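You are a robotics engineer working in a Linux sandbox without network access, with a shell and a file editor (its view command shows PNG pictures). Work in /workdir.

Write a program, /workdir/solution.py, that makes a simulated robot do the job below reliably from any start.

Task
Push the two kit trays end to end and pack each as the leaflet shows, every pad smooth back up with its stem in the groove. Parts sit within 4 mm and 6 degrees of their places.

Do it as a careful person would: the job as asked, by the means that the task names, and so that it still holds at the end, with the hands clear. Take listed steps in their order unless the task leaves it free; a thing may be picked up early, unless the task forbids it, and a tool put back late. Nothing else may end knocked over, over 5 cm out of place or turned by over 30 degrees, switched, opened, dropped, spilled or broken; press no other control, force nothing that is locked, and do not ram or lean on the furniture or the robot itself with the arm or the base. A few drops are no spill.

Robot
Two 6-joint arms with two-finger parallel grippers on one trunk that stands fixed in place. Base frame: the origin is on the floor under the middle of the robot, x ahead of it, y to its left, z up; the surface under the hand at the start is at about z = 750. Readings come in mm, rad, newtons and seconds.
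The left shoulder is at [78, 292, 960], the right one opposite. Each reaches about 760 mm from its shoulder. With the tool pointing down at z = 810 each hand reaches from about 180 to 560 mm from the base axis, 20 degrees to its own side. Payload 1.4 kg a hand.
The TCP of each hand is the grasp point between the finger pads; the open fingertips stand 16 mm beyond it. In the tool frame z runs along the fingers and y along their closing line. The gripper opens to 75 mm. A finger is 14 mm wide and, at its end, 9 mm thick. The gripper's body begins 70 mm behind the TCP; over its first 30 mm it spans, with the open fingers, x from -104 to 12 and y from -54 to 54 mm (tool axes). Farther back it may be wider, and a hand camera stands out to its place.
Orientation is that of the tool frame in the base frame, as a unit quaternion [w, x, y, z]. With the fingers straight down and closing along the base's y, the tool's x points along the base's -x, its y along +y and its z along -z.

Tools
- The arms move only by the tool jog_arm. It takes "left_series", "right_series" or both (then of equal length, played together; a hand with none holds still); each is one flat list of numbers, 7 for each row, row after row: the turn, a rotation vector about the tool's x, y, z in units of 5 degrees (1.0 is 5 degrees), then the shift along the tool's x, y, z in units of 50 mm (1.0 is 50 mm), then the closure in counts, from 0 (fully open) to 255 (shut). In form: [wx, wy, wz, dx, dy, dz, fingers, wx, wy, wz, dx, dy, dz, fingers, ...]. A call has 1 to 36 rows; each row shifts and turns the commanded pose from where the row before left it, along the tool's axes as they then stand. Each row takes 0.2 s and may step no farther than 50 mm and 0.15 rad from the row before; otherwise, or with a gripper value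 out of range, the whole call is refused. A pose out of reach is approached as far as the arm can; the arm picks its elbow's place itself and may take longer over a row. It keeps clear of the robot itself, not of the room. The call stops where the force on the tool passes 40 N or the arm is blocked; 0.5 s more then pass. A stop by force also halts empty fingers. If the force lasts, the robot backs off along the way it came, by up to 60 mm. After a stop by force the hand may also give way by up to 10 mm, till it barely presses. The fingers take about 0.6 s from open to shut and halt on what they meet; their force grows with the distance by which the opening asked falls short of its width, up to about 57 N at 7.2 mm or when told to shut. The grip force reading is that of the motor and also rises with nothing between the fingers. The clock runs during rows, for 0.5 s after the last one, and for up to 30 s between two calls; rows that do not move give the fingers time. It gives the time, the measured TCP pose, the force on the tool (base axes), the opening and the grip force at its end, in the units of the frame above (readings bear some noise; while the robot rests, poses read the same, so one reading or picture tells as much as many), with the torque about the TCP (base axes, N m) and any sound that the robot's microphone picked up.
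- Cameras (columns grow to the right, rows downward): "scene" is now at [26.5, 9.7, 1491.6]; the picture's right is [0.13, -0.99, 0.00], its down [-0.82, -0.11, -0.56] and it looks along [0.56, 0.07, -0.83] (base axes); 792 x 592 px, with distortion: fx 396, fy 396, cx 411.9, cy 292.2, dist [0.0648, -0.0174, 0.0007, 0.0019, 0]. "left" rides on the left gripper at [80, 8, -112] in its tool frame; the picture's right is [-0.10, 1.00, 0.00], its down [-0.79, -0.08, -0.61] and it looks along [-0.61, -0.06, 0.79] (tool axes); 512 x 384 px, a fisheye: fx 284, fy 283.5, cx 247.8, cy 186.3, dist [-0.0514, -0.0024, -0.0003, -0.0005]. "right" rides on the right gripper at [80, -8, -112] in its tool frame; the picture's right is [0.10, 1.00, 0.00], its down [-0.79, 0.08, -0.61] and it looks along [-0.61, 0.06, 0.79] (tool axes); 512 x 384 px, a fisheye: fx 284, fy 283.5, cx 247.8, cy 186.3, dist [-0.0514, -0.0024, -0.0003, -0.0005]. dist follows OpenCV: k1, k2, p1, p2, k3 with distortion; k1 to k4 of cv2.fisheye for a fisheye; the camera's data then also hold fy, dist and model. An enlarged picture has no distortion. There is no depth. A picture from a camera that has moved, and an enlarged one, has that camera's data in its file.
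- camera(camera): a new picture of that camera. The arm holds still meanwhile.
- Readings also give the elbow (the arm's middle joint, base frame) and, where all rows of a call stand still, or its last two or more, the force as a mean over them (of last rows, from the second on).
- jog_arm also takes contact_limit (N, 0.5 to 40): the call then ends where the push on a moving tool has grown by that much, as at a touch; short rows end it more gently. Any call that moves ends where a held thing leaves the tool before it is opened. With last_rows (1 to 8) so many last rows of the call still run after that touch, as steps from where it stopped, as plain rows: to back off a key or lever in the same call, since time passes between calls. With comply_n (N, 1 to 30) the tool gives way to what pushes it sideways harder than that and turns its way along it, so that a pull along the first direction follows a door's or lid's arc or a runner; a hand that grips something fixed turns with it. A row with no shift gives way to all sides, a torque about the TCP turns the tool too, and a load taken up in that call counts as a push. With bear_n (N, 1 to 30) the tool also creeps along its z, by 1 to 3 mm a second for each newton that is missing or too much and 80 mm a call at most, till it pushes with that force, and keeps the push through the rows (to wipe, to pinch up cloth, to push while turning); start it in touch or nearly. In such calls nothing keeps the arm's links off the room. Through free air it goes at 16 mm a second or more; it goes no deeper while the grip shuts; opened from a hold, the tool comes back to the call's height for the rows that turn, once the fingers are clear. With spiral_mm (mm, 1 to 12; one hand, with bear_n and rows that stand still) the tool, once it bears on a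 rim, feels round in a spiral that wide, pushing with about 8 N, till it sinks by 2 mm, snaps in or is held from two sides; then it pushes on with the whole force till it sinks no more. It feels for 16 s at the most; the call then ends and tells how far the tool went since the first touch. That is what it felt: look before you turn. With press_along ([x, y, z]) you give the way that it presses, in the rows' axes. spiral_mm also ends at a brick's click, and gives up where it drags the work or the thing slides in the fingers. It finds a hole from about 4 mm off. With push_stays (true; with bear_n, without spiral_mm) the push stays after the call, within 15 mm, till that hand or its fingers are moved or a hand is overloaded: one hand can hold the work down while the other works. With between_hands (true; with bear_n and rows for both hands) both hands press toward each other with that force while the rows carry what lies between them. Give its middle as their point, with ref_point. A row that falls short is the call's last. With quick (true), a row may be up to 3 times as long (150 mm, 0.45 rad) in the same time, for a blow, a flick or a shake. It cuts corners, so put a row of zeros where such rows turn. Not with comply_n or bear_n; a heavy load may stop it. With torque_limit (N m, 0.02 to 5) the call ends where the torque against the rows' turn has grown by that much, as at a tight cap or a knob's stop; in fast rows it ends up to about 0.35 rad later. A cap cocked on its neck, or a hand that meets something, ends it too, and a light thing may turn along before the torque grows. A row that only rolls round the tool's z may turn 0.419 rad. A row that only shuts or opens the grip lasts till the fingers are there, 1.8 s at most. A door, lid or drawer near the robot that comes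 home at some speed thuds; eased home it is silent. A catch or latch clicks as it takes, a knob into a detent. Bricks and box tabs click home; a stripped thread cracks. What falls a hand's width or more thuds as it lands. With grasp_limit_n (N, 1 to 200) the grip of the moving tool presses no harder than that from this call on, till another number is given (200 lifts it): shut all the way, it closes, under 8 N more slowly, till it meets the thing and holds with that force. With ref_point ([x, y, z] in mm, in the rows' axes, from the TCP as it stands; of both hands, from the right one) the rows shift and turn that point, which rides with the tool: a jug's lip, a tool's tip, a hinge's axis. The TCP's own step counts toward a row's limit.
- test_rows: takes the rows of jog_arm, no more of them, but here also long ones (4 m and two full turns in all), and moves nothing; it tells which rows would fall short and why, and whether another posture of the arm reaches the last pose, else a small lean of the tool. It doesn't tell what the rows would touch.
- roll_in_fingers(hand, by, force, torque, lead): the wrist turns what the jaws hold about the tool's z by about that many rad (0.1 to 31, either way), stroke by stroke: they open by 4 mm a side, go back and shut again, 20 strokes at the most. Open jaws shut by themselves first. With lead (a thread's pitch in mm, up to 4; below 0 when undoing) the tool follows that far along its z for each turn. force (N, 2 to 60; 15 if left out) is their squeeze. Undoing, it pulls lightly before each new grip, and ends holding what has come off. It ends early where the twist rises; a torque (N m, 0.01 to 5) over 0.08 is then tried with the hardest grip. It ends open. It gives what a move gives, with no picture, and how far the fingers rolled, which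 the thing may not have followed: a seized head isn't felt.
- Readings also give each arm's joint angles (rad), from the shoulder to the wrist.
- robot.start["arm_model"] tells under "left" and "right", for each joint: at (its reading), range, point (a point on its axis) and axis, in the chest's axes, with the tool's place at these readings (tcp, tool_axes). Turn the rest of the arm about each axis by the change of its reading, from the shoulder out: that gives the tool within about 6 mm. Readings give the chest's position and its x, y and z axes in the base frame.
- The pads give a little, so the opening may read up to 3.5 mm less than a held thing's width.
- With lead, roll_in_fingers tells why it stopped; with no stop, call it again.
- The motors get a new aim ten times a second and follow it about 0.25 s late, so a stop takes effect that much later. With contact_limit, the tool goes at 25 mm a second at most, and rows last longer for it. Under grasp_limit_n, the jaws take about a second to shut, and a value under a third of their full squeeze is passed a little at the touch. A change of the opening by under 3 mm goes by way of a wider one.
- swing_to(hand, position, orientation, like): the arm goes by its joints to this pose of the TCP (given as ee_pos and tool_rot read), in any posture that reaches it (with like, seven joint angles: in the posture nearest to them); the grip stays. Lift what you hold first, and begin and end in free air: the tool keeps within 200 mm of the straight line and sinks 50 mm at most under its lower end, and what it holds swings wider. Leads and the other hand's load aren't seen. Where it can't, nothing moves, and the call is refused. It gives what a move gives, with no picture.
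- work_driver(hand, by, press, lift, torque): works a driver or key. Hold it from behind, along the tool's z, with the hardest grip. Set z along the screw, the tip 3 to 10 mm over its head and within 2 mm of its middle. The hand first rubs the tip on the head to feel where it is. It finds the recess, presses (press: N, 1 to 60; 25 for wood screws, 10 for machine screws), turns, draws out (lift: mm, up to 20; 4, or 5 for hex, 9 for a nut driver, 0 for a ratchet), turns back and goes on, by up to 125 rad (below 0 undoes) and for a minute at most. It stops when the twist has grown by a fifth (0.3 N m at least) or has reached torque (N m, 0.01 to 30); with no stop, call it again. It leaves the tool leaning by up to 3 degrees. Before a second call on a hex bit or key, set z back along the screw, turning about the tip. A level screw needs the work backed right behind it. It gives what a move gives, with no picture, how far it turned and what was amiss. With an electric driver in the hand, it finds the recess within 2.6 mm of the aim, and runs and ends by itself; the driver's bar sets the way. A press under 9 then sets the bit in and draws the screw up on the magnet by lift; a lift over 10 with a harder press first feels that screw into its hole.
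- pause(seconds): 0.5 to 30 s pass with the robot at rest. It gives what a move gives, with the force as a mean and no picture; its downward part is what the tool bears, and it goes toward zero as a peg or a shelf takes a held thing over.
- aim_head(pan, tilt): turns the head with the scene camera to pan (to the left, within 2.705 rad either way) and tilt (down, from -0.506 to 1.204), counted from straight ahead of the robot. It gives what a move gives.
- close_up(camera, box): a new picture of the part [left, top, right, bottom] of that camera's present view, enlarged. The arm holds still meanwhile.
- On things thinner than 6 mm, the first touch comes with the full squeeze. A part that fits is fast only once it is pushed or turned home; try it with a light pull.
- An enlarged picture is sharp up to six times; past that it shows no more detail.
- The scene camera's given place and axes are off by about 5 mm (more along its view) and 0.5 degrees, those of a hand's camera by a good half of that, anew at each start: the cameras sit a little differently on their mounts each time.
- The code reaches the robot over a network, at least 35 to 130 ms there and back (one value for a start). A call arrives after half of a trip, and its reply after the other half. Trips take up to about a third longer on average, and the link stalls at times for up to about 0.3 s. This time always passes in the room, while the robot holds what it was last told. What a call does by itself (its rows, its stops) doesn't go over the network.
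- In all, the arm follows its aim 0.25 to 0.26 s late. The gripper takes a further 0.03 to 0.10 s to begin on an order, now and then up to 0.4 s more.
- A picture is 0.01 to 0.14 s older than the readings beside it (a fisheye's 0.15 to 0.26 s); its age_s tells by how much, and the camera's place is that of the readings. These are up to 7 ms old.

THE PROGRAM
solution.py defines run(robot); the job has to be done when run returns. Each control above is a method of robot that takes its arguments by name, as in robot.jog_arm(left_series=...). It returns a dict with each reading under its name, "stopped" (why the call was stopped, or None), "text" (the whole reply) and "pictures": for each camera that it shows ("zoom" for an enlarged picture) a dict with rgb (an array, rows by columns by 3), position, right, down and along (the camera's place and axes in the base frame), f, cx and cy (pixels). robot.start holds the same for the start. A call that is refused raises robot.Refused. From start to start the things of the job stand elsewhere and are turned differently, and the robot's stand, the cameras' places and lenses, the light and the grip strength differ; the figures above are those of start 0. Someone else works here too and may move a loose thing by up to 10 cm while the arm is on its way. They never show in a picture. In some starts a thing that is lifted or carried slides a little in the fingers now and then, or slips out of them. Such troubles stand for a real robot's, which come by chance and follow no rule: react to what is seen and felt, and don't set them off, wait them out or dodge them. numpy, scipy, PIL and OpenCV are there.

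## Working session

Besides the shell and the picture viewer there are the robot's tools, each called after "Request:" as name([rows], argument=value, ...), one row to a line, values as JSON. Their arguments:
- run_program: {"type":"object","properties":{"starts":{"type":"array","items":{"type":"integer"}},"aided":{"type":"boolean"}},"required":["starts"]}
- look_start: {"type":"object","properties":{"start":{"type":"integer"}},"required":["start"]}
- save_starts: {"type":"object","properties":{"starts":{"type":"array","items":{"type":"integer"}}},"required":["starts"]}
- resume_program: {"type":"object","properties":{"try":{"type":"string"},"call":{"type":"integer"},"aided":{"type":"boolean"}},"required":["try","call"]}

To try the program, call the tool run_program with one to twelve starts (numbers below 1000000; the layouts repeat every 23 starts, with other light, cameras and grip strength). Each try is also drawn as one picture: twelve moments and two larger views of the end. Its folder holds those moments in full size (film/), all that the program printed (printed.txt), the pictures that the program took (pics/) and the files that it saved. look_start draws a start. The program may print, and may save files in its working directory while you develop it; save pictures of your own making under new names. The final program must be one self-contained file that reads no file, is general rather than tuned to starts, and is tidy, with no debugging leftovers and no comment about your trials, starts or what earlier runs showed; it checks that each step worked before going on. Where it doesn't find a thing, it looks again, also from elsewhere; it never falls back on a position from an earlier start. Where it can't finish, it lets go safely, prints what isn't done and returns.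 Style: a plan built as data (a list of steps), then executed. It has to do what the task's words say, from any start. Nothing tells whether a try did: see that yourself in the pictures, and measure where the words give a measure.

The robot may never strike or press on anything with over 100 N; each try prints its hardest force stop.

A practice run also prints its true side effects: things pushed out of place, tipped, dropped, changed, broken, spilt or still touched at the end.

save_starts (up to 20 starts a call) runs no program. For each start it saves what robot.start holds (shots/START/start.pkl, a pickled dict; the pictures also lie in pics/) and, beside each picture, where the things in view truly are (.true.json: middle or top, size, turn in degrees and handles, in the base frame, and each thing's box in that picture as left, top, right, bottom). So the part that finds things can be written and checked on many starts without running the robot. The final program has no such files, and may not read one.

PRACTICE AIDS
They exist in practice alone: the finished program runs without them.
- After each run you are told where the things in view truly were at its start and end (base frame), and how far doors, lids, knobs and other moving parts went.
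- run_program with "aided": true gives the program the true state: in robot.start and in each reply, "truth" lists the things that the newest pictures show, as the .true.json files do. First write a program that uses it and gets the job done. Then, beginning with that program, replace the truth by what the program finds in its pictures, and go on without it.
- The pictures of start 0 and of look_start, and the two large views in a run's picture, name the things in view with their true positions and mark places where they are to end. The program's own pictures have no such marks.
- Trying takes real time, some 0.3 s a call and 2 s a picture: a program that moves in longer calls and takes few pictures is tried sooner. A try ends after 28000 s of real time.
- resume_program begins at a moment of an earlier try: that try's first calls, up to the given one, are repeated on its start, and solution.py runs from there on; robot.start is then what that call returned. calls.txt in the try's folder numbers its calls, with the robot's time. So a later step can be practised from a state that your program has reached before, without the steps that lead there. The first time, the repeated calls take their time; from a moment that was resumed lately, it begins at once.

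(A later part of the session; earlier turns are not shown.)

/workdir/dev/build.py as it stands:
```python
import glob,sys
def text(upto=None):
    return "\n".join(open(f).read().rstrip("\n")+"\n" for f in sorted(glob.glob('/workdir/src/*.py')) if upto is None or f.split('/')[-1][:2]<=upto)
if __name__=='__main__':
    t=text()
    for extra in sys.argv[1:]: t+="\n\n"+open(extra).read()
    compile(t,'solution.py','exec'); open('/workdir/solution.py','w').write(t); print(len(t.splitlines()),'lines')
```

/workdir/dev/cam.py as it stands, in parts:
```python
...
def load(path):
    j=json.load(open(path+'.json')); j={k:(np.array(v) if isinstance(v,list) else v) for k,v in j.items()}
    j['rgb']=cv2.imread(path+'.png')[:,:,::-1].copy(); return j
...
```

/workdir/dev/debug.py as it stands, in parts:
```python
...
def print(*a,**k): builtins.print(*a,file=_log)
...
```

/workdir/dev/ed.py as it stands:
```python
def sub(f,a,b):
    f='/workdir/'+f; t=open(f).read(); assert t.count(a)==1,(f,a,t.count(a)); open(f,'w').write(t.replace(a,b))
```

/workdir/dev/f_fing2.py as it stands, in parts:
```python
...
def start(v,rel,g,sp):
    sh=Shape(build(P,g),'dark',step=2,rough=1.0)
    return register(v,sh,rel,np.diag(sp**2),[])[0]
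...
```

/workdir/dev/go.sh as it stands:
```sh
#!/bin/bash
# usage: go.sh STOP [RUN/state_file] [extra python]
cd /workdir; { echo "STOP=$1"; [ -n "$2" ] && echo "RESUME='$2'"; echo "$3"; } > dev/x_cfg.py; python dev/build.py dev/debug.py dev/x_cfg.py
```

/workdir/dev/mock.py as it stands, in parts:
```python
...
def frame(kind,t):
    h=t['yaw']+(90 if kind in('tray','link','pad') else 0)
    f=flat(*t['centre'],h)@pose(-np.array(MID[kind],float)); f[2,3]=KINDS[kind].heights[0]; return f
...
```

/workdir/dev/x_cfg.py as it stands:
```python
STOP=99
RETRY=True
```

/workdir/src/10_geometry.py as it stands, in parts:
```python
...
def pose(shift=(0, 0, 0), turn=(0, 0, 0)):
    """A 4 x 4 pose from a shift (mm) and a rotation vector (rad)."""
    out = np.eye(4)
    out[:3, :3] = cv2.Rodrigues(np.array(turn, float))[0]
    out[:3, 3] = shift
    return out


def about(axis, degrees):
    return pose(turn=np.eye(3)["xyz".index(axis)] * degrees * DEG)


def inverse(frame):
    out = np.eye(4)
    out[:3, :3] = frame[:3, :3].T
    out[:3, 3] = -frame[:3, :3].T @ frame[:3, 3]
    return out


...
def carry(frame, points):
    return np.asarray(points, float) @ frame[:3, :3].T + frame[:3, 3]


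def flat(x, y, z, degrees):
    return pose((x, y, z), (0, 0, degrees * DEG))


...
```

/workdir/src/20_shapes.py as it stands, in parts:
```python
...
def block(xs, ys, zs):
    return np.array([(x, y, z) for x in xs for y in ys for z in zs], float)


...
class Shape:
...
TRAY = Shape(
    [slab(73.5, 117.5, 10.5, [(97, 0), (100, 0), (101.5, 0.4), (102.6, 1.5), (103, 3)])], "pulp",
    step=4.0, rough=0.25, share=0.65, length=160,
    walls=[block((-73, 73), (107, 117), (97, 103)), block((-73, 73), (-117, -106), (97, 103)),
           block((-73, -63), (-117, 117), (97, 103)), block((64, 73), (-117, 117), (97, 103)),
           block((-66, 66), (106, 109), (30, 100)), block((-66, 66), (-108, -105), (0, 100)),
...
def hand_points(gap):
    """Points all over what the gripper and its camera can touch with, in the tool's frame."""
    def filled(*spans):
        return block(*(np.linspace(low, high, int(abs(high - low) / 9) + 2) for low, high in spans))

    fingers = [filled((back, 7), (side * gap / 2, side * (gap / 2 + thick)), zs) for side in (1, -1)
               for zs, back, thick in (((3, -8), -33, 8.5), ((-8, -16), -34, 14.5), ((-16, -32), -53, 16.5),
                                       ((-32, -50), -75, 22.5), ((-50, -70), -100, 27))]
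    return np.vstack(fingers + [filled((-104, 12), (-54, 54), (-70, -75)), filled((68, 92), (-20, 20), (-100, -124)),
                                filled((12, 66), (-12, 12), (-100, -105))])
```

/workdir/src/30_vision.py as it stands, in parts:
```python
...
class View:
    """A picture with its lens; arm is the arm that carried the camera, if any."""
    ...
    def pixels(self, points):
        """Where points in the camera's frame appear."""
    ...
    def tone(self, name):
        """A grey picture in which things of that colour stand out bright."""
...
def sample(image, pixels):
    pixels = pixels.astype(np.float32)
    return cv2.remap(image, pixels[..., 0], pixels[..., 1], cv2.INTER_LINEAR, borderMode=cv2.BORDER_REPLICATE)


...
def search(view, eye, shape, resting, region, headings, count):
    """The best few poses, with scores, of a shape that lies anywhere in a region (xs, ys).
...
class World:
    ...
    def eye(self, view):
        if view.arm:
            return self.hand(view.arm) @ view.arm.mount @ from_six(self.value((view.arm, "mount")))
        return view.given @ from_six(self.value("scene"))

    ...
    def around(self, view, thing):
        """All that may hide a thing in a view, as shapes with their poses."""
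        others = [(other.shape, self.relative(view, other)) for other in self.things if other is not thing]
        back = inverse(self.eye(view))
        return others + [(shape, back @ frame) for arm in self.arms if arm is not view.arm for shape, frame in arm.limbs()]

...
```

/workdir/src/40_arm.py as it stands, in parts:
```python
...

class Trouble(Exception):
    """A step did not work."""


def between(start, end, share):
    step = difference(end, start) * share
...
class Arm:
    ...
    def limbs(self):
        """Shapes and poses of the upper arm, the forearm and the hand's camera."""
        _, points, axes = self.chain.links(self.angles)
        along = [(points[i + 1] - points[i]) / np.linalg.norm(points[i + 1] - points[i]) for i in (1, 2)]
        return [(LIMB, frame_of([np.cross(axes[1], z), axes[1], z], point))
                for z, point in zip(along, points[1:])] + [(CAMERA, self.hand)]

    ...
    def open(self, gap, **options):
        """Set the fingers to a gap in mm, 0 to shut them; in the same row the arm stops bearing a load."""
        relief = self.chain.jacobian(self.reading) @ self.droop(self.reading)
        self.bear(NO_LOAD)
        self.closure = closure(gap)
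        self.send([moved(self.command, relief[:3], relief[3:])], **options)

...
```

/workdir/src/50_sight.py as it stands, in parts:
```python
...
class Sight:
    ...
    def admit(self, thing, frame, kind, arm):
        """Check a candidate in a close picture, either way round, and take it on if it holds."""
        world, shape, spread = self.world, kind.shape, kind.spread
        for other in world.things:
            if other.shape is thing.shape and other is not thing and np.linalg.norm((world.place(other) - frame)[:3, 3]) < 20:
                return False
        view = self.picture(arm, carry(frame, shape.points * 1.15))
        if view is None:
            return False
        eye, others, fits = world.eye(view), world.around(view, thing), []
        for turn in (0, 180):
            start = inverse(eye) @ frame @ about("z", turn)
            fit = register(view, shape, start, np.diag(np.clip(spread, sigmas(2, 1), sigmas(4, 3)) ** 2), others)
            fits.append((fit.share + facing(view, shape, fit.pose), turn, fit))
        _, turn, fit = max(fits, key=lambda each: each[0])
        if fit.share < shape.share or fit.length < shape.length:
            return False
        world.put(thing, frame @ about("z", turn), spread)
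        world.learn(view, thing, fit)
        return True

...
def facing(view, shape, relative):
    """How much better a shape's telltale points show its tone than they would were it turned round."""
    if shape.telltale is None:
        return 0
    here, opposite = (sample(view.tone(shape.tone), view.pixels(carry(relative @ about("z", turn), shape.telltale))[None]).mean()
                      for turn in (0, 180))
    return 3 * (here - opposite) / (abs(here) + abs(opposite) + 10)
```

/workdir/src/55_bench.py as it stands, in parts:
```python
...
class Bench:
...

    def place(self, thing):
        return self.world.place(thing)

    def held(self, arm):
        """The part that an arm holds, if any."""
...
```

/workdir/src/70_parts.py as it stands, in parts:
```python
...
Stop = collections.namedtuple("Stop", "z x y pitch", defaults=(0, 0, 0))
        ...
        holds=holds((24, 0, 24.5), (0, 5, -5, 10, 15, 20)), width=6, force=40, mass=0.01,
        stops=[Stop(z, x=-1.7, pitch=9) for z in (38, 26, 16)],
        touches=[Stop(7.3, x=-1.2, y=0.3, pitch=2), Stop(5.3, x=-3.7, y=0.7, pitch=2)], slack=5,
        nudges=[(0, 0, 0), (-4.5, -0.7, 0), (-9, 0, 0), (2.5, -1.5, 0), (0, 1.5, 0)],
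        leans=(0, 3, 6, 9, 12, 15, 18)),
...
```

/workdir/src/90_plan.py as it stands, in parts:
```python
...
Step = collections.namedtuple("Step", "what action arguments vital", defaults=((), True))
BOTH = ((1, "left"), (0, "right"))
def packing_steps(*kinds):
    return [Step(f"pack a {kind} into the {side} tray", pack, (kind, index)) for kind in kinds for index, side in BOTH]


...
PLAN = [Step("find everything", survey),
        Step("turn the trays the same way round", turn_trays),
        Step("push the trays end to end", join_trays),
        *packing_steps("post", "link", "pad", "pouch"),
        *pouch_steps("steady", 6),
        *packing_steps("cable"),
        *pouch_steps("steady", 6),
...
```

```bash
cd /workdir/dev; python - <<'EOF'
from S import *
import cv2
st=pickle.load(open('/workdir/shots/0/start.pkl','rb'))
import glob,json
fs=sorted(glob.glob('/workdir/runs/082_start79/film/*')); print(fs[:3],len(fs))
import re
print([l[:150] for l in open('/workdir/runs/082_start79/moves.txt') if 619<int(l.split()[0])<628])
ims=[cv2.imread(f) for f in fs[9:11]]; print([i.shape for i in ims])
a=cv2.imread('/workdir/start0/pics/000_scene.png'); cv2.imwrite('/workdir/v/a.png',cv2.resize(a,None,fx=2,fy=2,interpolation=cv2.INTER_CUBIC))
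EOF
```

```text
['/workdir/runs/082_start79/film/00_0s.png', '/workdir/runs/082_start79/film/01_66s.png', '/workdir/runs/082_start79/film/02_177s.png'] 12
['620 t761.7 r rows 4 q [0.04, 0.83, 0.0, 1.38, 0.87, 2.06, 1.53] p [520.1, -321.1, 797.7] gap 36.7 F [2.6, 2.5, 3.6] \n', '621 t762.9 r rows 3 q [0.04, 0.83, 0.0, 1.38, 0.87, 2.05, 1.53] p [519.9, -320.6, 795.6] gap 36.7 F [-0.4, 3.0, 5.0] \n', '622 t764.3 r rows 4 q [0.04, 0.84, 0.0, 1.39, 0.87, 2.05, 1.53] p [519.5, -320.5, 794.6] gap 36.7 F [-3.3, 1.0, 7.6] \n', '623 t765.6 r rows 4 q [0.04, 0.84, 0.0, 1.37, 0.88, 2.04, 1.53] p [518.9, -320.3, 793.5] gap 36.7 F [-6.0, 0.8, 8.0] \n', '624 t767.1 r rows 4 q [0.03, 0.85, 0.0, 1.38, 0.88, 2.03, 1.53] p [518.5, -320.0, 792.0] gap 36.7 F [-0.9, 2.1, 9.4] \n', '625 t772.7 r rows 25 q [-1.08, 0.01, 0.0, 1.73, 1.14, 1.53, -0.2] p [196.7, -560.0, 998.8] gap 36.7 F [0.2, 0.7, -1.0] \n']
[(400, 640, 3), (400, 640, 3)]
```

View /workdir/v/a.png

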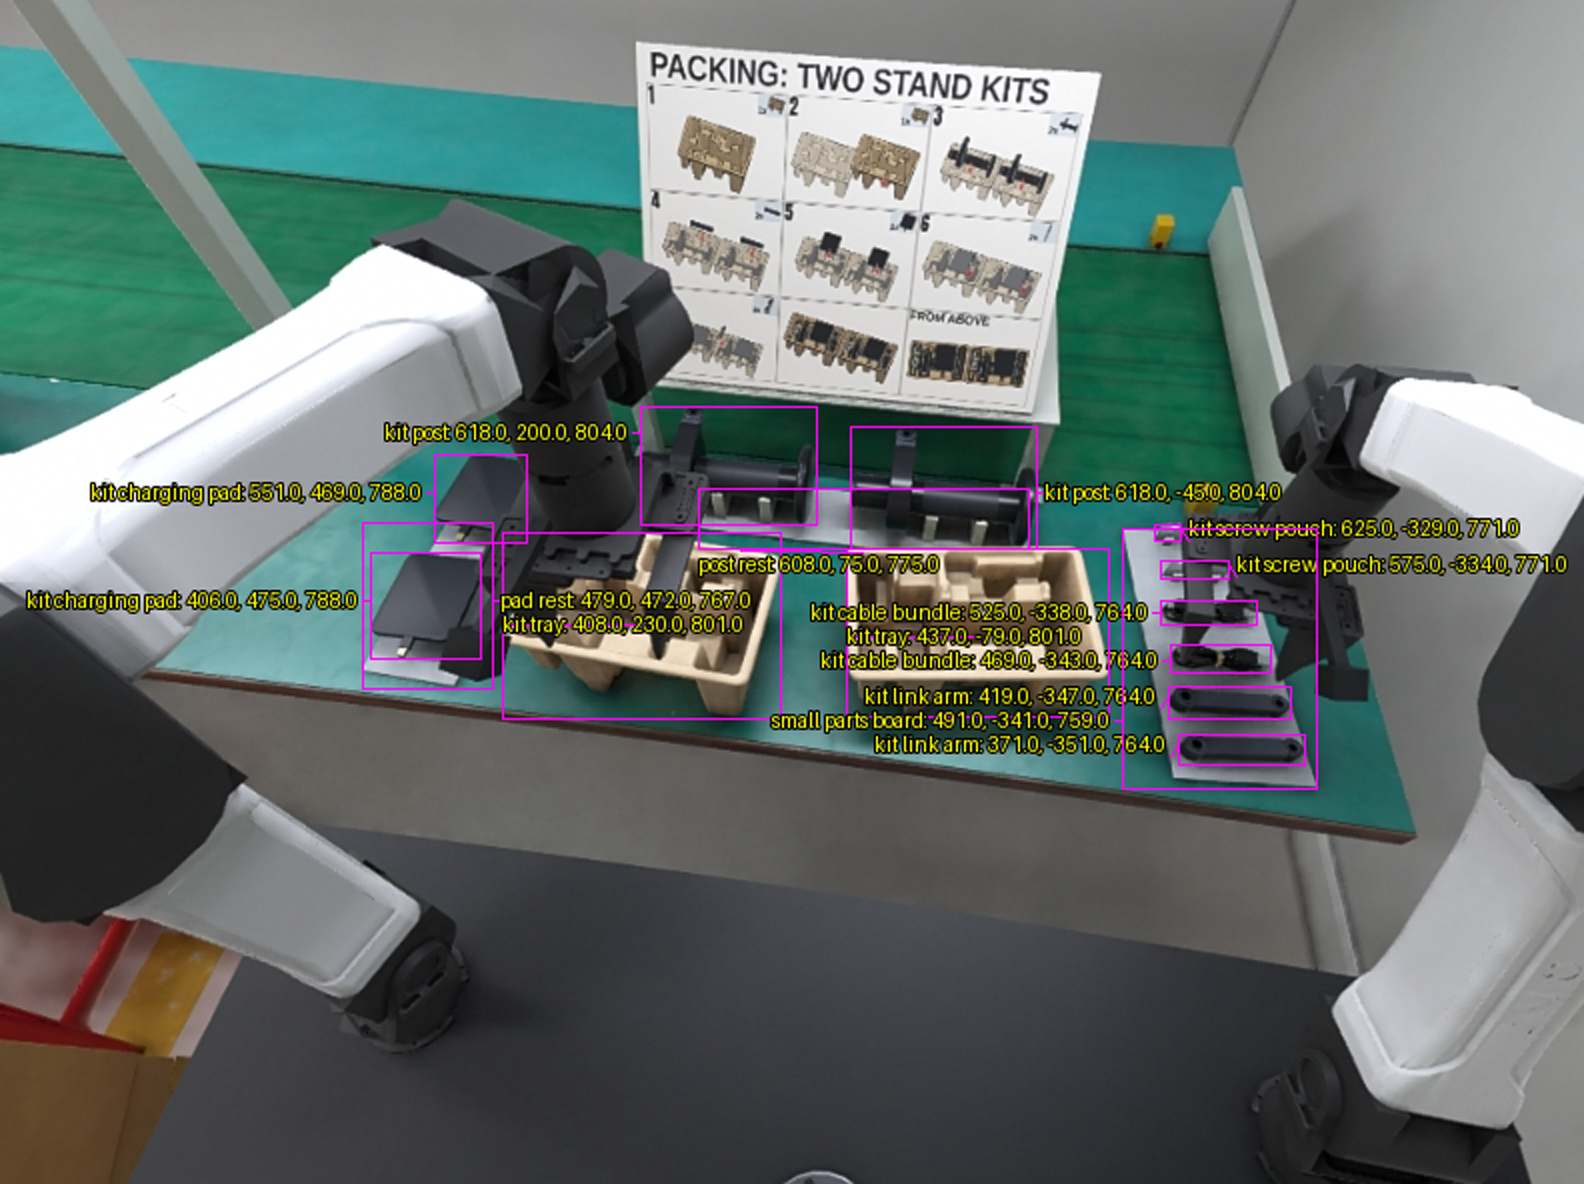

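```bash
cd /workdir/dev; python - <<'EOF'
from ed import sub
sub('src/20_shapes.py','''"""Points all over what the gripper and its camera can touch with, in the tool's frame."""''','''"""Points all over what the gripper and its camera can touch with as they come down, in the tool's frame."""''')
sub('src/20_shapes.py',"filled((68, 92), (-20, 20), (-100, -124))","filled((68, 92), (-20, 20), (-100, -150))")
sub('src/70_parts.py',"stops=[Stop(z, x=-1.7, pitch=9) for z in (38, 26, 16)]","stops=[Stop(z, x=-1.7, y=-0.7, pitch=9) for z in (38, 26, 16)]")
sub('src/70_parts.py',"nudges=[(0, 0, 0), (-4.5, -0.7, 0), (-9, 0, 0), (2.5, -1.5, 0), (0, 1.5, 0)]","nudges=[(0, 0, 0), (-4.5, 0, 0), (-9, 0.5, 0), (2.5, -1, 0), (0, 2, 0)]")
sub('src/90_plan.py','''        *packing_steps("post", "link", "pad", "pouch"),
''','''        *packing_steps("post", "link", "pad", "pouch"),
        *[Step(f"check that the {side} pad still lies level", bed_in, ("pad", index), vital=False) for index, side in BOTH],
''')
EOF
cd ..; dev/go.sh 99 "" "RETRY=True"; cd dev; for n in 0 10 16 17 9 4 6 18 19 21; do echo $n; done | xargs -P 2 -I{} python mock.py {} 2>&1 | sort -n | sed 's/skip //g; s/ p / /g; s/ p / /g; s/ p / /g' | cut -c1-220
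```

```text
2170 lines
0 calls 305 rows 2640 post:l17/38 post:l6/40 link:r7/27 link:r37/12 pad:l32/30 pad:l15/30 pouch:r16/20 pouch:r15/20 cable:r17/15 cable:l17/35 cable:r6/20 skip
4 calls 325 rows 2832 post:l23/38 post:r21/38 link:r22/24 link:l26/20 link:r39/12 pad:l32/30 pad:l21/35 pouch:r8/20 pouch:r13/10 cable:r10/20 cable:l10/35 cable:r23/25 skip
6 calls 303 rows 2537 post:l23/38 post:r31/38 link:r20/20 link:r27/12 pad:l19/30 pad:l17/40 pouch:r17/5 pouch:r13/15 cable:r14/10 cable:l14/35 cable:r68/20 skip
9 calls 298 rows 2530 post:l17/38 post:r17/38 link:r15/24 link:r34/12 pad:l13/24 pad:l28/30 pouch:r26/15 pouch:r16/10 cable:r16/20 cable:l19/30 cable:r28/15 skip
10 calls 292 rows 2545 post:l23/38 post:r21/38 link:r4/31 link:r49/12 pad:l47/30 pad:l19/35 pouch:r9/20 pouch:r16/15 cable:r18/20 cable:l21/35 cable:r6/20 skip
16 calls 292 rows 2534 post:l23/38 post:r21/38 link:r10/31 link:r51/12 pad:l64/30 pad:l18/35 pouch:r9/20 pouch:r16/10 cable:r21/20 cable:l21/35 cable:r13/25 skip
17 calls 292 rows 2535 post:l23/38 post:r21/38 link:r10/31 link:r51/12 pad:l63/30 pad:l18/35 pouch:r9/20 pouch:r16/10 cable:r21/20 cable:l21/35 cable:r23/25 skip
18 calls 313 rows 2803 post:l17/38 post:r7/40 link:r20/35 link:r17/12 pad:l45/30 pad:l19/35 pouch:r9/20 pouch:r17/-0 cable:r22/5 cable:l22/35 cable:r9/35 skip
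19 calls 312 rows 2680 post:l23/38 post:r21/38 link:r23/24 link:l42/12 link:r40/12 pad:l52/30 pad:l13/35 pouch:r18/20 pouch:r13/20 cable:r19/20 cable:l19/35 cable:r26/25 skip
21 calls 319 rows 2777 post:l23/38 post:r21/38 link:r23/31 link:r21/12 pad:l58/30 pad:l14/30 pouch:r20/20 pouch:r13/5 cable:r17/20 cable:l17/35 cable:r19/20 skip
```

```bash
cd /workdir; ls runs/082_start75/state_11*; dev/go.sh 13 082_start75/state_11_469.pkl "RETRY=True"
```

```text
runs/082_start75/state_11_469.pkl
runs/082_start75/state_11_644.pkl
2171 lines
```

Request:
resume_program(try="082_start75", call=469, aided=true)

```text
start 75: the program ran to its end; ended at 655 s after 48 calls; force stops 0; side effects: none; picture: runs/083_start75/film.png
truly, at the start (base frame, mm): kit post middle [568.0, 49.0, 804.0], turned 0.0 degrees; kit link arm middle [322.0, -461.0, 764.0], turned 85.0 degrees; kit charging pad middle [392.0, 323.0, 788.0], turned -86.0 degrees; kit screw pouch middle [524.0, -441.0, 771.0], turned -88.0 degrees; kit cable bundle middle [423.0, -429.0, 764.0], turned 94.0 degrees; kit tray middle [393.0, -209.0, 801.0], turned -82.0 degrees; kit post middle [568.0, -196.0, 804.0], turned 0.0 degrees; kit link arm middle [368.0, -446.0, 764.0], turned -89.0 degrees; kit charging pad middle [537.0, 327.0, 788.0], turned -91.0 degrees; kit screw pouch middle [574.0, -439.0, 771.0], turned -88.0 degrees; kit cable bundle middle [473.0, -443.0, 764.0], turned -87.0 degrees; kit tray middle [385.0, 94.0, 801.0], turned -102.0 degrees; post rest middle [558.0, -75.0, 775.0], turned -90.0 degrees; pad rest middle [465.0, 325.0, 767.0], turned -89.0 degrees; small parts board middle [440.0, -444.0, 759.0], turned -88.0 degrees; leaflet middle [715.0,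 -70.0, 1017.0], turned -90.0 degrees
truly, at the end (base frame, mm): kit post middle [383.0, 112.0, 805.0], turned -2.0 degrees; kit link arm middle [429.0, 67.0, 832.0], turned -91.0 degrees; kit charging pad middle [391.0, 83.0, 849.0], turned -90.0 degrees; kit screw pouch middle [358.0, 37.0, 836.0], turned -1.0 degrees; kit cable bundle middle [423.0, -429.0, 764.0], turned 94.0 degrees; kit tray middle [383.0, -126.0, 801.0], turned -90.0 degrees; kit post middle [379.0, -124.0, 805.0], turned -1.0 degrees; kit link arm middle [427.0, -166.0, 832.0], turned -90.0 degrees; kit charging pad middle [387.0, -155.0, 849.0], turned -89.0 degrees; kit screw pouch middle [356.0, -203.0, 836.0], turned 0.0 degrees; kit cable bundle middle [473.0, -443.0, 764.0], turned -87.0 degrees; kit tray middle [386.0, 110.0, 801.0], turned -91.0 degrees; small parts board middle [440.0, -444.0, 759.0], turned -88.0 degrees; pad rest middle [465.0, 325.0, 767.0], turned -89.0 degrees
== end call 517 t 654 real 796
```

```bash
cd /workdir; grep "COAX\|MISFIT\|^==\|MOVED" runs/083_start75/log.txt | cut -c1-150; python dev/build.py; awk 'length>125' solution.py | wc -l; awk 'length>120' solution.py | wc -l; sed -n 1,60p solution.py
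```

```text
== 11 check that the left pad still lies level call 469 t 0 real 696 ROW [-1.4 -0.8 -0. ]
 COAX pad l X54 drag 0,0 h -0.5 true 2,1,0 e8 y1
 COAX pad l X-11 drag 0,0 h -0.1 true 2,1,0 e8 y1
 MISFIT pad inf [0.0, 0.1, -0.0, -0.0, -0.0, 0.1] true 2,1,0 e8 y1
 COAX pad l X14 drag 0,0 h -0.2 true 2,1,0 e8 y1
 MISFIT pad 0.35 [2.4, 0.1, 0.4, 0.3, -0.3, 0.6] true 2,1,0 e8 y1
== 12 check that the right pad still lies level call 495 t 622 real 749 ROW [-0.5 -0.4  0.2]
 COAX pad r X54 drag 0,0 h -0.2 true 1,-1,0 e8 y1
 COAX pad r X-11 drag 0,0 h -0.2 true 0,-1,0 e8 y1
 MISFIT pad 0.38 [2.7, -0.6, -0.3, 0.4, 0.3, 0.8] true 0,-1,0 e8 y1
== end call 517 t 654 real 796
1900 lines
3
9
import collections
import copy
import functools
import itertools
import math
import typing

import cv2
import numpy as np
from scipy.spatial import ConvexHull

DEG = math.pi / 180
TABLE = 750.0


# ---------------------------------------------------------------- poses

def pose(shift=(0, 0, 0), turn=(0, 0, 0)):
    """A 4 x 4 pose from a shift (mm) and a rotation vector (rad)."""
    out = np.eye(4)
    out[:3, :3] = cv2.Rodrigues(np.array(turn, float))[0]
    out[:3, 3] = shift
    return out


def about(axis, degrees):
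    return pose(turn=np.eye(3)["xyz".index(axis)] * degrees * DEG)


def inverse(frame):
    out = np.eye(4)
    out[:3, :3] = frame[:3, :3].T
    out[:3, 3] = -frame[:3, :3].T @ frame[:3, 3]
    return out


def from_six(six):
    return pose(six[:3], six[3:])


def to_six(frame):
    """The shift and the rotation vector of a pose."""
    turn = frame[:3, :3]
    sine = np.array([turn[2, 1] - turn[1, 2], turn[0, 2] - turn[2, 0], turn[1, 0] - turn[0, 1]]) / 2
    size, cosine = np.linalg.norm(sine), (np.trace(turn) - 1) / 2
    if size < 1e-4:
        return np.r_[frame[:3, 3], sine if cosine > 0 else cv2.Rodrigues(turn)[0].ravel()]
    return np.r_[frame[:3, 3], sine * math.atan2(size, cosine) / size]


def difference(goal, now):
    """The shift and the turn, in base axes, that lead from one pose to another."""
    return np.r_[goal[:3, 3] - now[:3, 3], to_six(goal @ inverse(now))[3:]]


def moved(frame, shift=(0, 0, 0), turn=(0, 0, 0)):
    """A pose shifted along the base axes and turned about its own origin."""
    out = pose(turn=turn) @ frame
    out[:3, 3] = frame[:3, 3] + shift
    return out
```

```bash
cd /workdir; awk 'length>120 {print FILENAME":"FNR": "$0}' src/*.py; sed -n 60,192p src/10_geometry.py; sed -n 1,174p src/30_vision.py; cat dev/build.py
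```

```text
src/20_shapes.py:79: PAD = Shape([slab(50.9, 43, 11.5, [(0, 1.7), (1.7, 0), (6.4, 0), (7.9, 1.5)]), block((-63, -49), (-4.2, 4.2), (1, 7.4))],
src/20_shapes.py:86:      carry(flat(15, 0, 0, -8.4), block((-1.4, 20.5), (-7.2, 7.1), (7, 16.3))), block((-35.6, -20), (-1.5, 6.8), (7, 15.2))],
src/30_vision.py:355:         return others + [(shape, back @ frame) for arm in self.arms if arm is not view.arm for shape, frame in arm.limbs()]
src/50_sight.py:68:             for frame, score in search(view, eye, shape, pose((0, 0, height)), kind.region, kind.headings, 2 * count + 5):
src/50_sight.py:78:             if other.shape is thing.shape and other is not thing and np.linalg.norm((world.place(other) - frame)[:3, 3]) < 20:
src/50_sight.py:110:     here, opposite = (sample(view.tone(shape.tone), view.pixels(carry(relative @ about("z", turn), shape.telltale))[None]).mean()
src/55_bench.py:76:         for seek, kind in [(self.sight.find, kind) for kind in kinds] + [(self.search_by_hand, kind) for kind in kinds[::-1]]:
src/70_parts.py:309:     part = max(loose, key=lambda each: min(grips[each].room, 10) - 0.01 * np.linalg.norm((bench.place(each) - goal)[:3, 3]))
src/90_plan.py:21:         *[Step(f"check that the {side} pad still lies level", bed_in, ("pad", index), vital=False) for index, side in BOTH],
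    return out


def carry(frame, points):
    return np.asarray(points, float) @ frame[:3, :3].T + frame[:3, 3]


def flat(x, y, z, degrees):
    return pose((x, y, z), (0, 0, degrees * DEG))


def heading(frame):
    """Where a pose's x axis points, in degrees."""
    return math.degrees(math.atan2(frame[1, 0] - frame[0, 1], frame[0, 0] + frame[1, 1]))


def wrapped(degrees):
    return (degrees + 180) % 360 - 180


def frame_of(axes, position):
    """A pose from three measured axes (rows) and a position."""
    left, _, right = np.linalg.svd(np.array(axes, float).T)
    out = pose(position)
    out[:3, :3] = left @ right
    return out


def quaternion_pose(position, quaternion):
    w, vector = quaternion[0], np.array(quaternion[1:], float)
    size = np.linalg.norm(vector) + 1e-12
    return pose(position, vector / size * 2 * math.atan2(size, w))


def sigmas(shift, degrees):
    """Six standard deviations from shifts in mm and turns in degrees."""
    return np.r_[np.broadcast_to(shift, 3), np.broadcast_to(degrees, 3) * DEG]


# ---------------------------------------------------------------- kinematics

Load = collections.namedtuple("Load", "mass centre")
NO_LOAD = Load(0.0, (0, 0, 0))


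class Chain:
    """The six joints of one arm."""

    JOINTS = [0, 1, 3, 4, 5, 6]

    def __init__(self, start, side):
        model = start["arm_model"][side]
        chest = frame_of(start["chest axes"], start["chest position"])
        self.rest = np.array(model["at"])[self.JOINTS]
        self.range = np.array(model["range"])[self.JOINTS]
        self.points = carry(chest, np.array(model["point"])[self.JOINTS])
        self.axes = np.array(model["axis"])[self.JOINTS] @ chest[:3, :3].T
        self.axes /= np.linalg.norm(self.axes, axis=1, keepdims=True)
        self.tool = chest @ frame_of(model["tool_axes"], model["tcp"])
        self.twists = np.zeros((6, 4, 4))
        self.twists[:, :3, :3] = np.cross(np.eye(3), self.axes[:, None])
        self.twists[:, :3, 3] = np.cross(self.points, self.axes)

    def links(self, angles):
        """The tool's pose, and a point on and the direction of each joint's axis."""
        turn = (angles - self.rest)[:, None, None]
        steps = np.eye(4) + np.sin(turn) * self.twists + (1 - np.cos(turn)) * (self.twists @ self.twists)
        frames = np.array(list(itertools.accumulate(steps, np.matmul)))
        points, axes = (np.einsum("nij,nj->ni", frames[:, :3, :3], each) for each in (self.points, self.axes))
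        return frames[-1] @ self.tool, points + frames[:, :3, 3], axes

    def forward(self, angles):
        return self.links(angles)[0]

    def jacobian(self, goal):
        """How the tool shifts and turns with each joint, at a pose."""
        tool, points, axes = self.links(self.posture(goal)[0])
        return np.vstack([np.cross(axes, tool[:3, 3] - points).T, axes.T])

    def weight(self, angles, load, own=True):
        """The rough torque of gravity (N m) on each joint from a load, and from the arm's own mass."""
        tool, points, axes = self.links(angles)
        masses = [(load.mass, carry(tool, load.centre), 6)]
        if own:
            masses += [(0.9, (points[1] + points[2]) / 2, 2), (0.9, (points[2] + points[3]) / 2, 3),
                       (0.4, points[3], 3), (0.4, points[4], 4), (0.9, carry(tool, (-35, 0, -100)), 6)]
        torque = np.zeros(6)
        for mass, centre, joints in masses:
            lever = centre - points[:joints]
            torque[:joints] += mass * 9.81e-3 * (lever[:, 0] * axes[:joints, 1] - lever[:, 1] * axes[:joints, 0])
        return torque

    def posture(self, goal):
        """Joint angles with the elbow up for a pose, and the reach (mm) that is left to spare."""
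        wrist, pointing = carry(goal, (-44, 0, -166)) - self.points[0], goal[:3, 2]
        swing = math.atan2(wrist[1], wrist[0])
        outward, sideways = carry(about("z", -swing / DEG), pointing)[:2]
        pitch = math.atan2(outward, -pointing[2])
        reach = math.hypot(wrist[0], wrist[1]) - 20 - 74 * math.sin(pitch)
        rise = wrist[2] - 41 + 74 * math.cos(pitch)
        span = math.hypot(reach, rise)
        bend = math.acos(np.clip((264 ** 2 + 252.2 ** 2 - span ** 2) / (2 * 264 * 252.2), -1, 1))
        upper = math.atan2(reach, rise) - math.asin(252.2 * math.sin(bend) / min(span, 516.2))
        lower = upper + math.pi - bend
        mirror = np.sign(self.axes[0, 2])
        angles = np.array([mirror * swing, upper, math.pi + 0.24 - bend, math.pi - 0.24 - pitch - lower,
                           math.pi / 2 - mirror * math.asin(sideways), 0.0])
        tool, _, axes = self.links(angles)
        angles[5] = heading(inverse(tool) @ goal) * DEG * np.sign(axes[5] @ tool[:3, 2])
        to_stops = np.minimum(angles - self.range[:, 0], self.range[:, 1] - angles).min()
        return angles, min(516 - span, 200 * to_stops)

    def from_body(self, goal):
        """How far (mm) the hand's camera stays from the robot's trunk and from its own shoulder."""
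        x, y, z = camera = carry(goal, (80, 0, -112))
        return min(max(x - 192, z - 873, abs(y) - 450), math.hypot(*(camera - self.points[0])[:2]) - 80)

    def within_reach(self, goal):
        """A pose, kept off the joints' stops and the body and drawn in as far as is needed."""
        for _ in range(60):
            angles, spare = self.posture(goal)
            allowed = np.clip(angles, *(self.range + (0.04, -0.04)).T)
            outward = (goal[:3, 3] - self.points[0]) * (1, 1, 0)
            outward /= np.linalg.norm(outward)
            if spare < 5 and np.abs(allowed - angles).max() > 0.005:
                goal = moved(goal, turn=difference(self.forward(allowed), self.forward(angles))[3:])
            elif spare < 5:
                goal = moved(goal, -6 * outward)
            elif self.from_body(goal) < 5:
                goal = moved(goal, 5 * outward + (0, 0, 3))
            else:
                break
        return goal

# ---------------------------------------------------------------- pictures

class View:
    """A picture with its lens; arm is the arm that carried the camera, if any."""

    def __init__(self, picture, arm=None):
        self.rgb = picture["rgb"]
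        self.size = np.array(self.rgb.shape[1::-1])
        self.model, self.dist = picture.get("model"), picture.get("dist")
        self.focal = np.array([picture["f"], picture.get("fy", picture["f"])])
        self.centre = np.array([picture["cx"], picture["cy"]])
        self.given = frame_of([picture[key] for key in ("right", "down", "along")], picture["position"])
        self.arm, self.tones, self.slopes = arm, {}, {}

    def pixels(self, points):
        """Where points in the camera's frame appear."""
        radius = np.hypot(points[..., :1], points[..., 1:2]) + 1e-9
        if self.model == "fisheye":
            angle = np.arctan2(radius, points[..., 2:])
            bent = np.minimum(angle, 1.5) ** 2
            plane = points[..., :2] / radius * angle * np.polyval([*self.dist[::-1], 1], bent)
        else:
            plane = points[..., :2] / np.maximum(points[..., 2:], 1)
        if self.model == "radial":
            k1, k2, p1, p2, k3 = self.dist
            x, y = plane[..., :1], plane[..., 1:]
            r2 = np.minimum(x * x + y * y, 3)
            plane = plane * (1 + k1 * r2 + k2 * r2 ** 2 + k3 * r2 ** 3) + np.concatenate(
                [2 * p1 * x * y + p2 * (r2 + 2 * x * x), p1 * (r2 + 2 * y * y) + 2 * p2 * x * y], -1)
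        return plane * self.focal + self.centre

    def shows(self, pixels, border=4):
        inside = ((pixels > border) & (pixels < self.size - 1 - border)).all(-1)
        if self.model == "fisheye":
            inside &= np.linalg.norm(pixels - self.centre, axis=-1) < 0.93 * self.focal[0]
        return inside

    def tone(self, name):
        """A grey picture in which things of that colour stand out bright."""
        if name not in self.tones:
            red, green, blue = cv2.split(cv2.GaussianBlur(self.rgb.astype(np.float32), (0, 0), 0.6))
            colour = np.maximum(np.maximum(green - red, red - blue), 0)
            self.tones[name] = {"dark": lambda: -(green + 1.5 * colour),
                                "steel": lambda: -(green + 1.5 * colour - 5 * np.clip(blue - green, -8, 8) + 40),
                                "pulp": lambda: red + np.maximum(red - blue, 0),
                                "grey": lambda: green - np.minimum(1.5 * colour, green)}[name]()
        return self.tones[name]

    def slope(self, name, blur):
        """The tone's gradient, scaled so that any clear edge has about length 1."""
        if (name, blur) not in self.slopes:
            tone = cv2.GaussianBlur(self.tone(name), (0, 0), blur)
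            slope = np.dstack([cv2.Sobel(tone, -1, 1, 0), cv2.Sobel(tone, -1, 0, 1)]) * blur / 8
            floor = 0.04 * (np.abs(tone) + 30)
            self.slopes[name, blur] = slope / (np.linalg.norm(slope, axis=2) + floor)[..., None]
        return self.slopes[name, blur]


def sample(image, pixels):
    pixels = pixels.astype(np.float32)
    return cv2.remap(image, pixels[..., 0], pixels[..., 1], cv2.INTER_LINEAR, borderMode=cv2.BORDER_REPLICATE)


def crossing(planes, eye, rays, margin):
    """How far along each ray it enters a convex solid; infinite where it misses."""
    towards = rays @ planes[:, :3].T
    towards[np.abs(towards) < 1e-9] = 1e-9
    depth = (margin - planes[:, :3] @ eye - planes[:, 3]) / towards
    enter = np.where(towards < 0, depth, 0).max(1)
    return np.where(enter < np.where(towards > 0, depth, np.inf).min(1), enter, np.inf)


def outline(shape, relative, step):
    """Points and tangents, in a shape's frame, of its outline as seen from a camera, and which lie on marks."""
    eye = inverse(relative)[:3, 3]
    points, tangents, marked = [], [], []
    for index, solid in enumerate(shape.solids[:shape.drawn]):
        seen = carry(relative, solid)
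        axis = seen.mean(0) / np.linalg.norm(seen.mean(0))
        across = np.cross((0, 1, 0), axis)
        plane = seen @ np.array([across, np.cross(axis, across)]).T / np.maximum(seen @ axis, 1)[:, None]
        corners = solid[cv2.convexHull((plane * 1000).astype(np.float32), returnPoints=False)[:, 0]]
        sides = np.roll(corners, -1, 0) - corners
        ends = np.r_[0, np.cumsum(np.linalg.norm(sides, axis=1))]
        along = np.arange(step / 2, ends[-1], step)
        side = np.searchsorted(ends, along) - 1
        tangent = sides[side] / np.diff(ends)[side, None]
        point = corners[side] + tangent * (along - ends[side])[:, None]
        free, mark = np.ones(len(point), bool), index >= shape.plain
        for other, planes in enumerate(shape.planes):
            if other != index:
                depth = crossing(planes, eye, point - eye, 0.4)
                free &= (1 - depth) * np.linalg.norm(eye) < 2 if mark else np.isinf(depth)
        points.append(point[free])
        tangents.append(-tangent[free] if mark else tangent[free])
        marked.append(np.full(free.sum(), mark))
    return np.vstack(points), np.vstack(tangents), np.concatenate(marked)


def edges(view, shape, relative, others, margin=2.0, border=4):
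    """The unhidden outline: its points, pixels, outward normals and the pixels' Jacobians."""
    points, tangents, marked = outline(shape, relative, shape.step)
    seen = carry(relative, points)
    free = view.shows(view.pixels(seen), border) & (seen[:, 2] > 10)
    for other, place in others:
        back = inverse(place)
        rays = seen @ back[:3, :3].T
        depth = np.where(~marked & (other.tone == shape.tone != "pulp"), 1e9, 1)
        for planes in other.blockers:
            free &= crossing(planes, back[:3, 3], rays, margin if other.tone != "pulp" else 0) > depth
    points, tangents, seen = points[free], tangents[free], seen[free]
    pixels = view.pixels(seen)
    slope = np.stack([view.pixels(seen + axis * 0.01) - pixels for axis in relative[:3, :3].T], 2) / 0.01
    along = np.einsum("nij,nj->ni", slope, tangents)
    normals = along[:, ::-1] * (1, -1) / (np.linalg.norm(along, axis=1, keepdims=True) + 1e-9)
    return points, pixels, normals, np.concatenate([slope, np.cross(points[:, None], slope)], 2)


def nearest_edge(tone, pixels, normals, reach):
    """Offset along each normal of the best fall in tone within reach, and its contrast."""
    offsets = np.arange(-reach - 1, reach + 1.01, 0.5)
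    values = sample(tone, pixels[:, None] + offsets[None, :, None] * normals[:, None])
    fall, offsets = values[:, :-4] - values[:, 4:], offsets[2:-2]
    level = np.abs(values[:, :-4]) + np.abs(values[:, 4:]) + 40
    peak = (fall[:, 1:-1] >= fall[:, :-2]) & (fall[:, 1:-1] > fall[:, 2:])
    merit = np.where(peak, np.minimum(fall / level, 0.2)[:, 1:-1], 0) * np.exp(-(offsets[1:-1] / reach) ** 2)
    rows, best = np.arange(len(pixels)), merit.argmax(1) + 1
    before, top, after = (fall[rows, best + i] for i in (-1, 0, 1))
    fine = np.clip(0.5 * (before - after) / np.minimum(before - 2 * top + after, -1e-6), -1, 1)
    return offsets[best] + 0.5 * fine, np.where(merit.max(1) > 0, top / level[rows, best], 0)


def scatter(view, shape, relative, spread, others):
    """The most likely offset of a shape's pose, by trying many within its spread."""
    _, pixels, normals, jacobian = edges(view, shape, relative, others)
    if len(pixels) < 12:
        return np.zeros(6)
    keep = np.linspace(0, len(pixels) - 1, min(len(pixels), 110)).astype(int)
    pixels, normals, jacobian = pixels[keep], normals[keep], jacobian[keep].reshape(-1, 6)
    root = np.linalg.cholesky(spread)
    moves = (jacobian @ root).astype(np.float32)
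    width = math.sqrt((moves ** 2).sum() / len(keep))
    blur = max(1.0, min(4.0, round(width / 4)))
    random = np.random.default_rng(0)
    tried = random.standard_normal((int(np.clip(40 * (width / blur) ** 2, 600, 12000)), 6)) * 1.3
    _, gains, directions = np.linalg.svd(moves / math.sqrt(len(keep)), full_matrices=False)
    for blur in (blur, max(1.0, blur / 2), max(1.0, blur / 2), 1.0):
        where = pixels + (tried.astype(np.float32) @ moves.T).reshape(len(tried), -1, 2)
        match = -(sample(view.slope(shape.tone, blur), where) * normals).sum(2)
        score = (match * np.abs(match)).mean(1) - 0.004 * (tried ** 2).sum(1)
        best = tried[np.argsort(-score)[:25]]
        jitter = random.standard_normal((25, 40, 6)) * np.minimum(0.5 * blur / (gains + 1e-9), 0.5)
        jitter[:, 0] = 0
        tried = (best[:, None] + jitter @ directions).reshape(-1, 6)
    return root @ best[0]


Fit = collections.namedtuple("Fit", "pose information pull share length")


def register(view, shape, relative, spread, others):
    """Fit a shape's outline to a picture.

    Returns the pose seen from the camera, the information that the edges hold on it, their
    pull away from it, the share of the outline that was found and the outline's length in mm.
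    """
    spread = spread + np.diag(sigmas(0.4, 0.15) ** 2)
    offset = scatter(view, shape, relative, spread, others)
    prior, tone = np.linalg.inv(spread), view.tone(shape.tone)
    scale = view.focal[0] / np.linalg.norm(carry(relative, shape.middle))
    noise = math.hypot(0.3, shape.rough * scale)
    for reach in np.maximum((5, 4, 3, 3, 2.5), 3 * noise).round(0):
        points, pixels, normals, jacobian = edges(view, shape, relative @ from_six(offset), others)
import glob,sys
def text(upto=None):
    return "\n".join(open(f).read().rstrip("\n")+"\n" for f in sorted(glob.glob('/workdir/src/*.py')) if upto is None or f.split('/')[-1][:2]<=upto)
if __name__=='__main__':
    t=text()
    for extra in sys.argv[1:]: t+="\n\n"+open(extra).read()
    compile(t,'solution.py','exec'); open('/workdir/solution.py','w').write(t); print(len(t.splitlines()),'lines')
```

```bash
cd /workdir/dev; python - <<'EOF'
from ed import sub
sub('src/10_geometry.py','import collections\n','''"""Push two kit trays end to end and pack each with a post, a link arm, a pad, a screw pouch and a cable.

Things are found by fitting their outlines to pictures. The same pictures tell how far the soft arms and the
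cameras are from their readings. The job itself is the list PLAN at the end. Lengths are in mm.
"""
import collections
''')
sub('src/40_arm.py','''class Trouble(Exception):
    """A step did not work."""


''','')
sub('src/10_geometry.py','''TABLE = 750.0

''','''TABLE = 750.0


class Trouble(Exception):
    """A step did not work."""

''')
sub('src/30_vision.py','''    def place(self, thing):
        own =''','''    def place(self, thing):
        if thing.frame is None:
            raise Trouble(f"it is not known where {thing.name} is")
        own =''')
sub('src/20_shapes.py','''(7.9, 1.5)]), block((-63, -49), (-4.2, 4.2), (1, 7.4))],''','''(7.9, 1.5)]),
             block((-63, -49), (-4.2, 4.2), (1, 7.4))],''')
sub('src/20_shapes.py','''(7, 16.3))), block((-35.6, -20), (-1.5, 6.8), (7, 15.2))],''','''(7, 16.3))),
     block((-35.6, -20), (-1.5, 6.8), (7, 15.2))],''')
sub('src/30_vision.py','''        back = inverse(self.eye(view))
        return others + [(shape, back @ frame) for arm in self.arms if arm is not view.arm for shape, frame in arm.limbs()]''','''        limbs = [limb for arm in self.arms if arm is not view.arm for limb in arm.limbs()]
        back = inverse(self.eye(view))
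        return others + [(shape, back @ frame) for shape, frame in limbs]''')
sub('src/50_sight.py','''            for frame, score in search(view, eye, shape, pose((0, 0, height)), kind.region, kind.headings, 2 * count + 5):''','''            resting = pose((0, 0, height))
            for frame, score in search(view, eye, shape, resting, kind.region, kind.headings, 2 * count + 5):''')
sub('src/50_sight.py','''        for other in world.things:
            if other.shape is thing.shape and other is not thing and np.linalg.norm((world.place(other) - frame)[:3, 3]) < 20:
                return False
''','''        twins = [other for other in world.things if other.shape is thing.shape and other is not thing]
        if any(np.linalg.norm((world.place(twin) - frame)[:3, 3]) < 20 for twin in twins):
            return False
''')
sub('src/50_sight.py','''    here, opposite = (sample(view.tone(shape.tone), view.pixels(carry(relative @ about("z", turn), shape.telltale))[None]).mean()
                      for turn in (0, 180))
''','''    spots = [view.pixels(carry(relative @ about("z", turn), shape.telltale)) for turn in (0, 180)]
    here, opposite = sample(view.tone(shape.tone), np.array(spots)).mean(1)
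''')
sub('src/55_bench.py','''        for seek, kind in [(self.sight.find, kind) for kind in kinds] + [(self.search_by_hand, kind) for kind in kinds[::-1]]:
''','''        searches = [(self.sight.find, kind) for kind in kinds] + [(self.search_by_hand, kind) for kind in kinds[::-1]]
        for seek, kind in searches:
''')
sub('src/70_parts.py','''    part = max(loose, key=lambda each: min(grips[each].room, 10) - 0.01 * np.linalg.norm((bench.place(each) - goal)[:3, 3]))
''','''    ways = {part: np.linalg.norm((bench.place(part) - goal)[:3, 3]) for part in loose}
    part = max(loose, key=lambda each: min(grips[each].room, 10) - 0.01 * ways[each])
''')
sub('src/90_plan.py','''        *[Step(f"check that the {side} pad still lies level", bed_in, ("pad", index), vital=False) for index, side in BOTH],''','''        *[Step(f"check the {side} pad again", bed_in, ("pad", index), vital=False) for index, side in BOTH],''')
EOF
cd ..; python dev/build.py; awk 'length>120' solution.py | wc -l; python -m pyflakes solution.py 2>&1 | head; cd dev; python mock.py 3 | cut -c1-200; python - <<'EOF'
from S import *
st=pickle.load(open('/workdir/shots/3/start.pkl','rb')); v=View(st['pictures']['scene'])
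rel=inverse(v.given)@flat(390,-200,750,0)
print(facing(v,TRAY,rel), [sample(v.tone('pulp'), v.pixels(carry(rel @ about("z", t), TRAY.telltale))[None]).mean() for t in (0,180)])
EOF
```

```text
1913 lines
0
python3.13: No module named pyflakes
3 calls 326 rows 2749 p p p p p p post:l23/38 post:r27/38 link:r13/8 link:r13/24 link:r32/12 pad:l42/30 pad:l16/45 pouch:r11/20 pouch:r15/20 skip skip cable:r18/30 cable:l29/20 cable:r39/20 skip skip 
-0.4064769 [np.float32(61.16569), np.float32(81.905685)]
```

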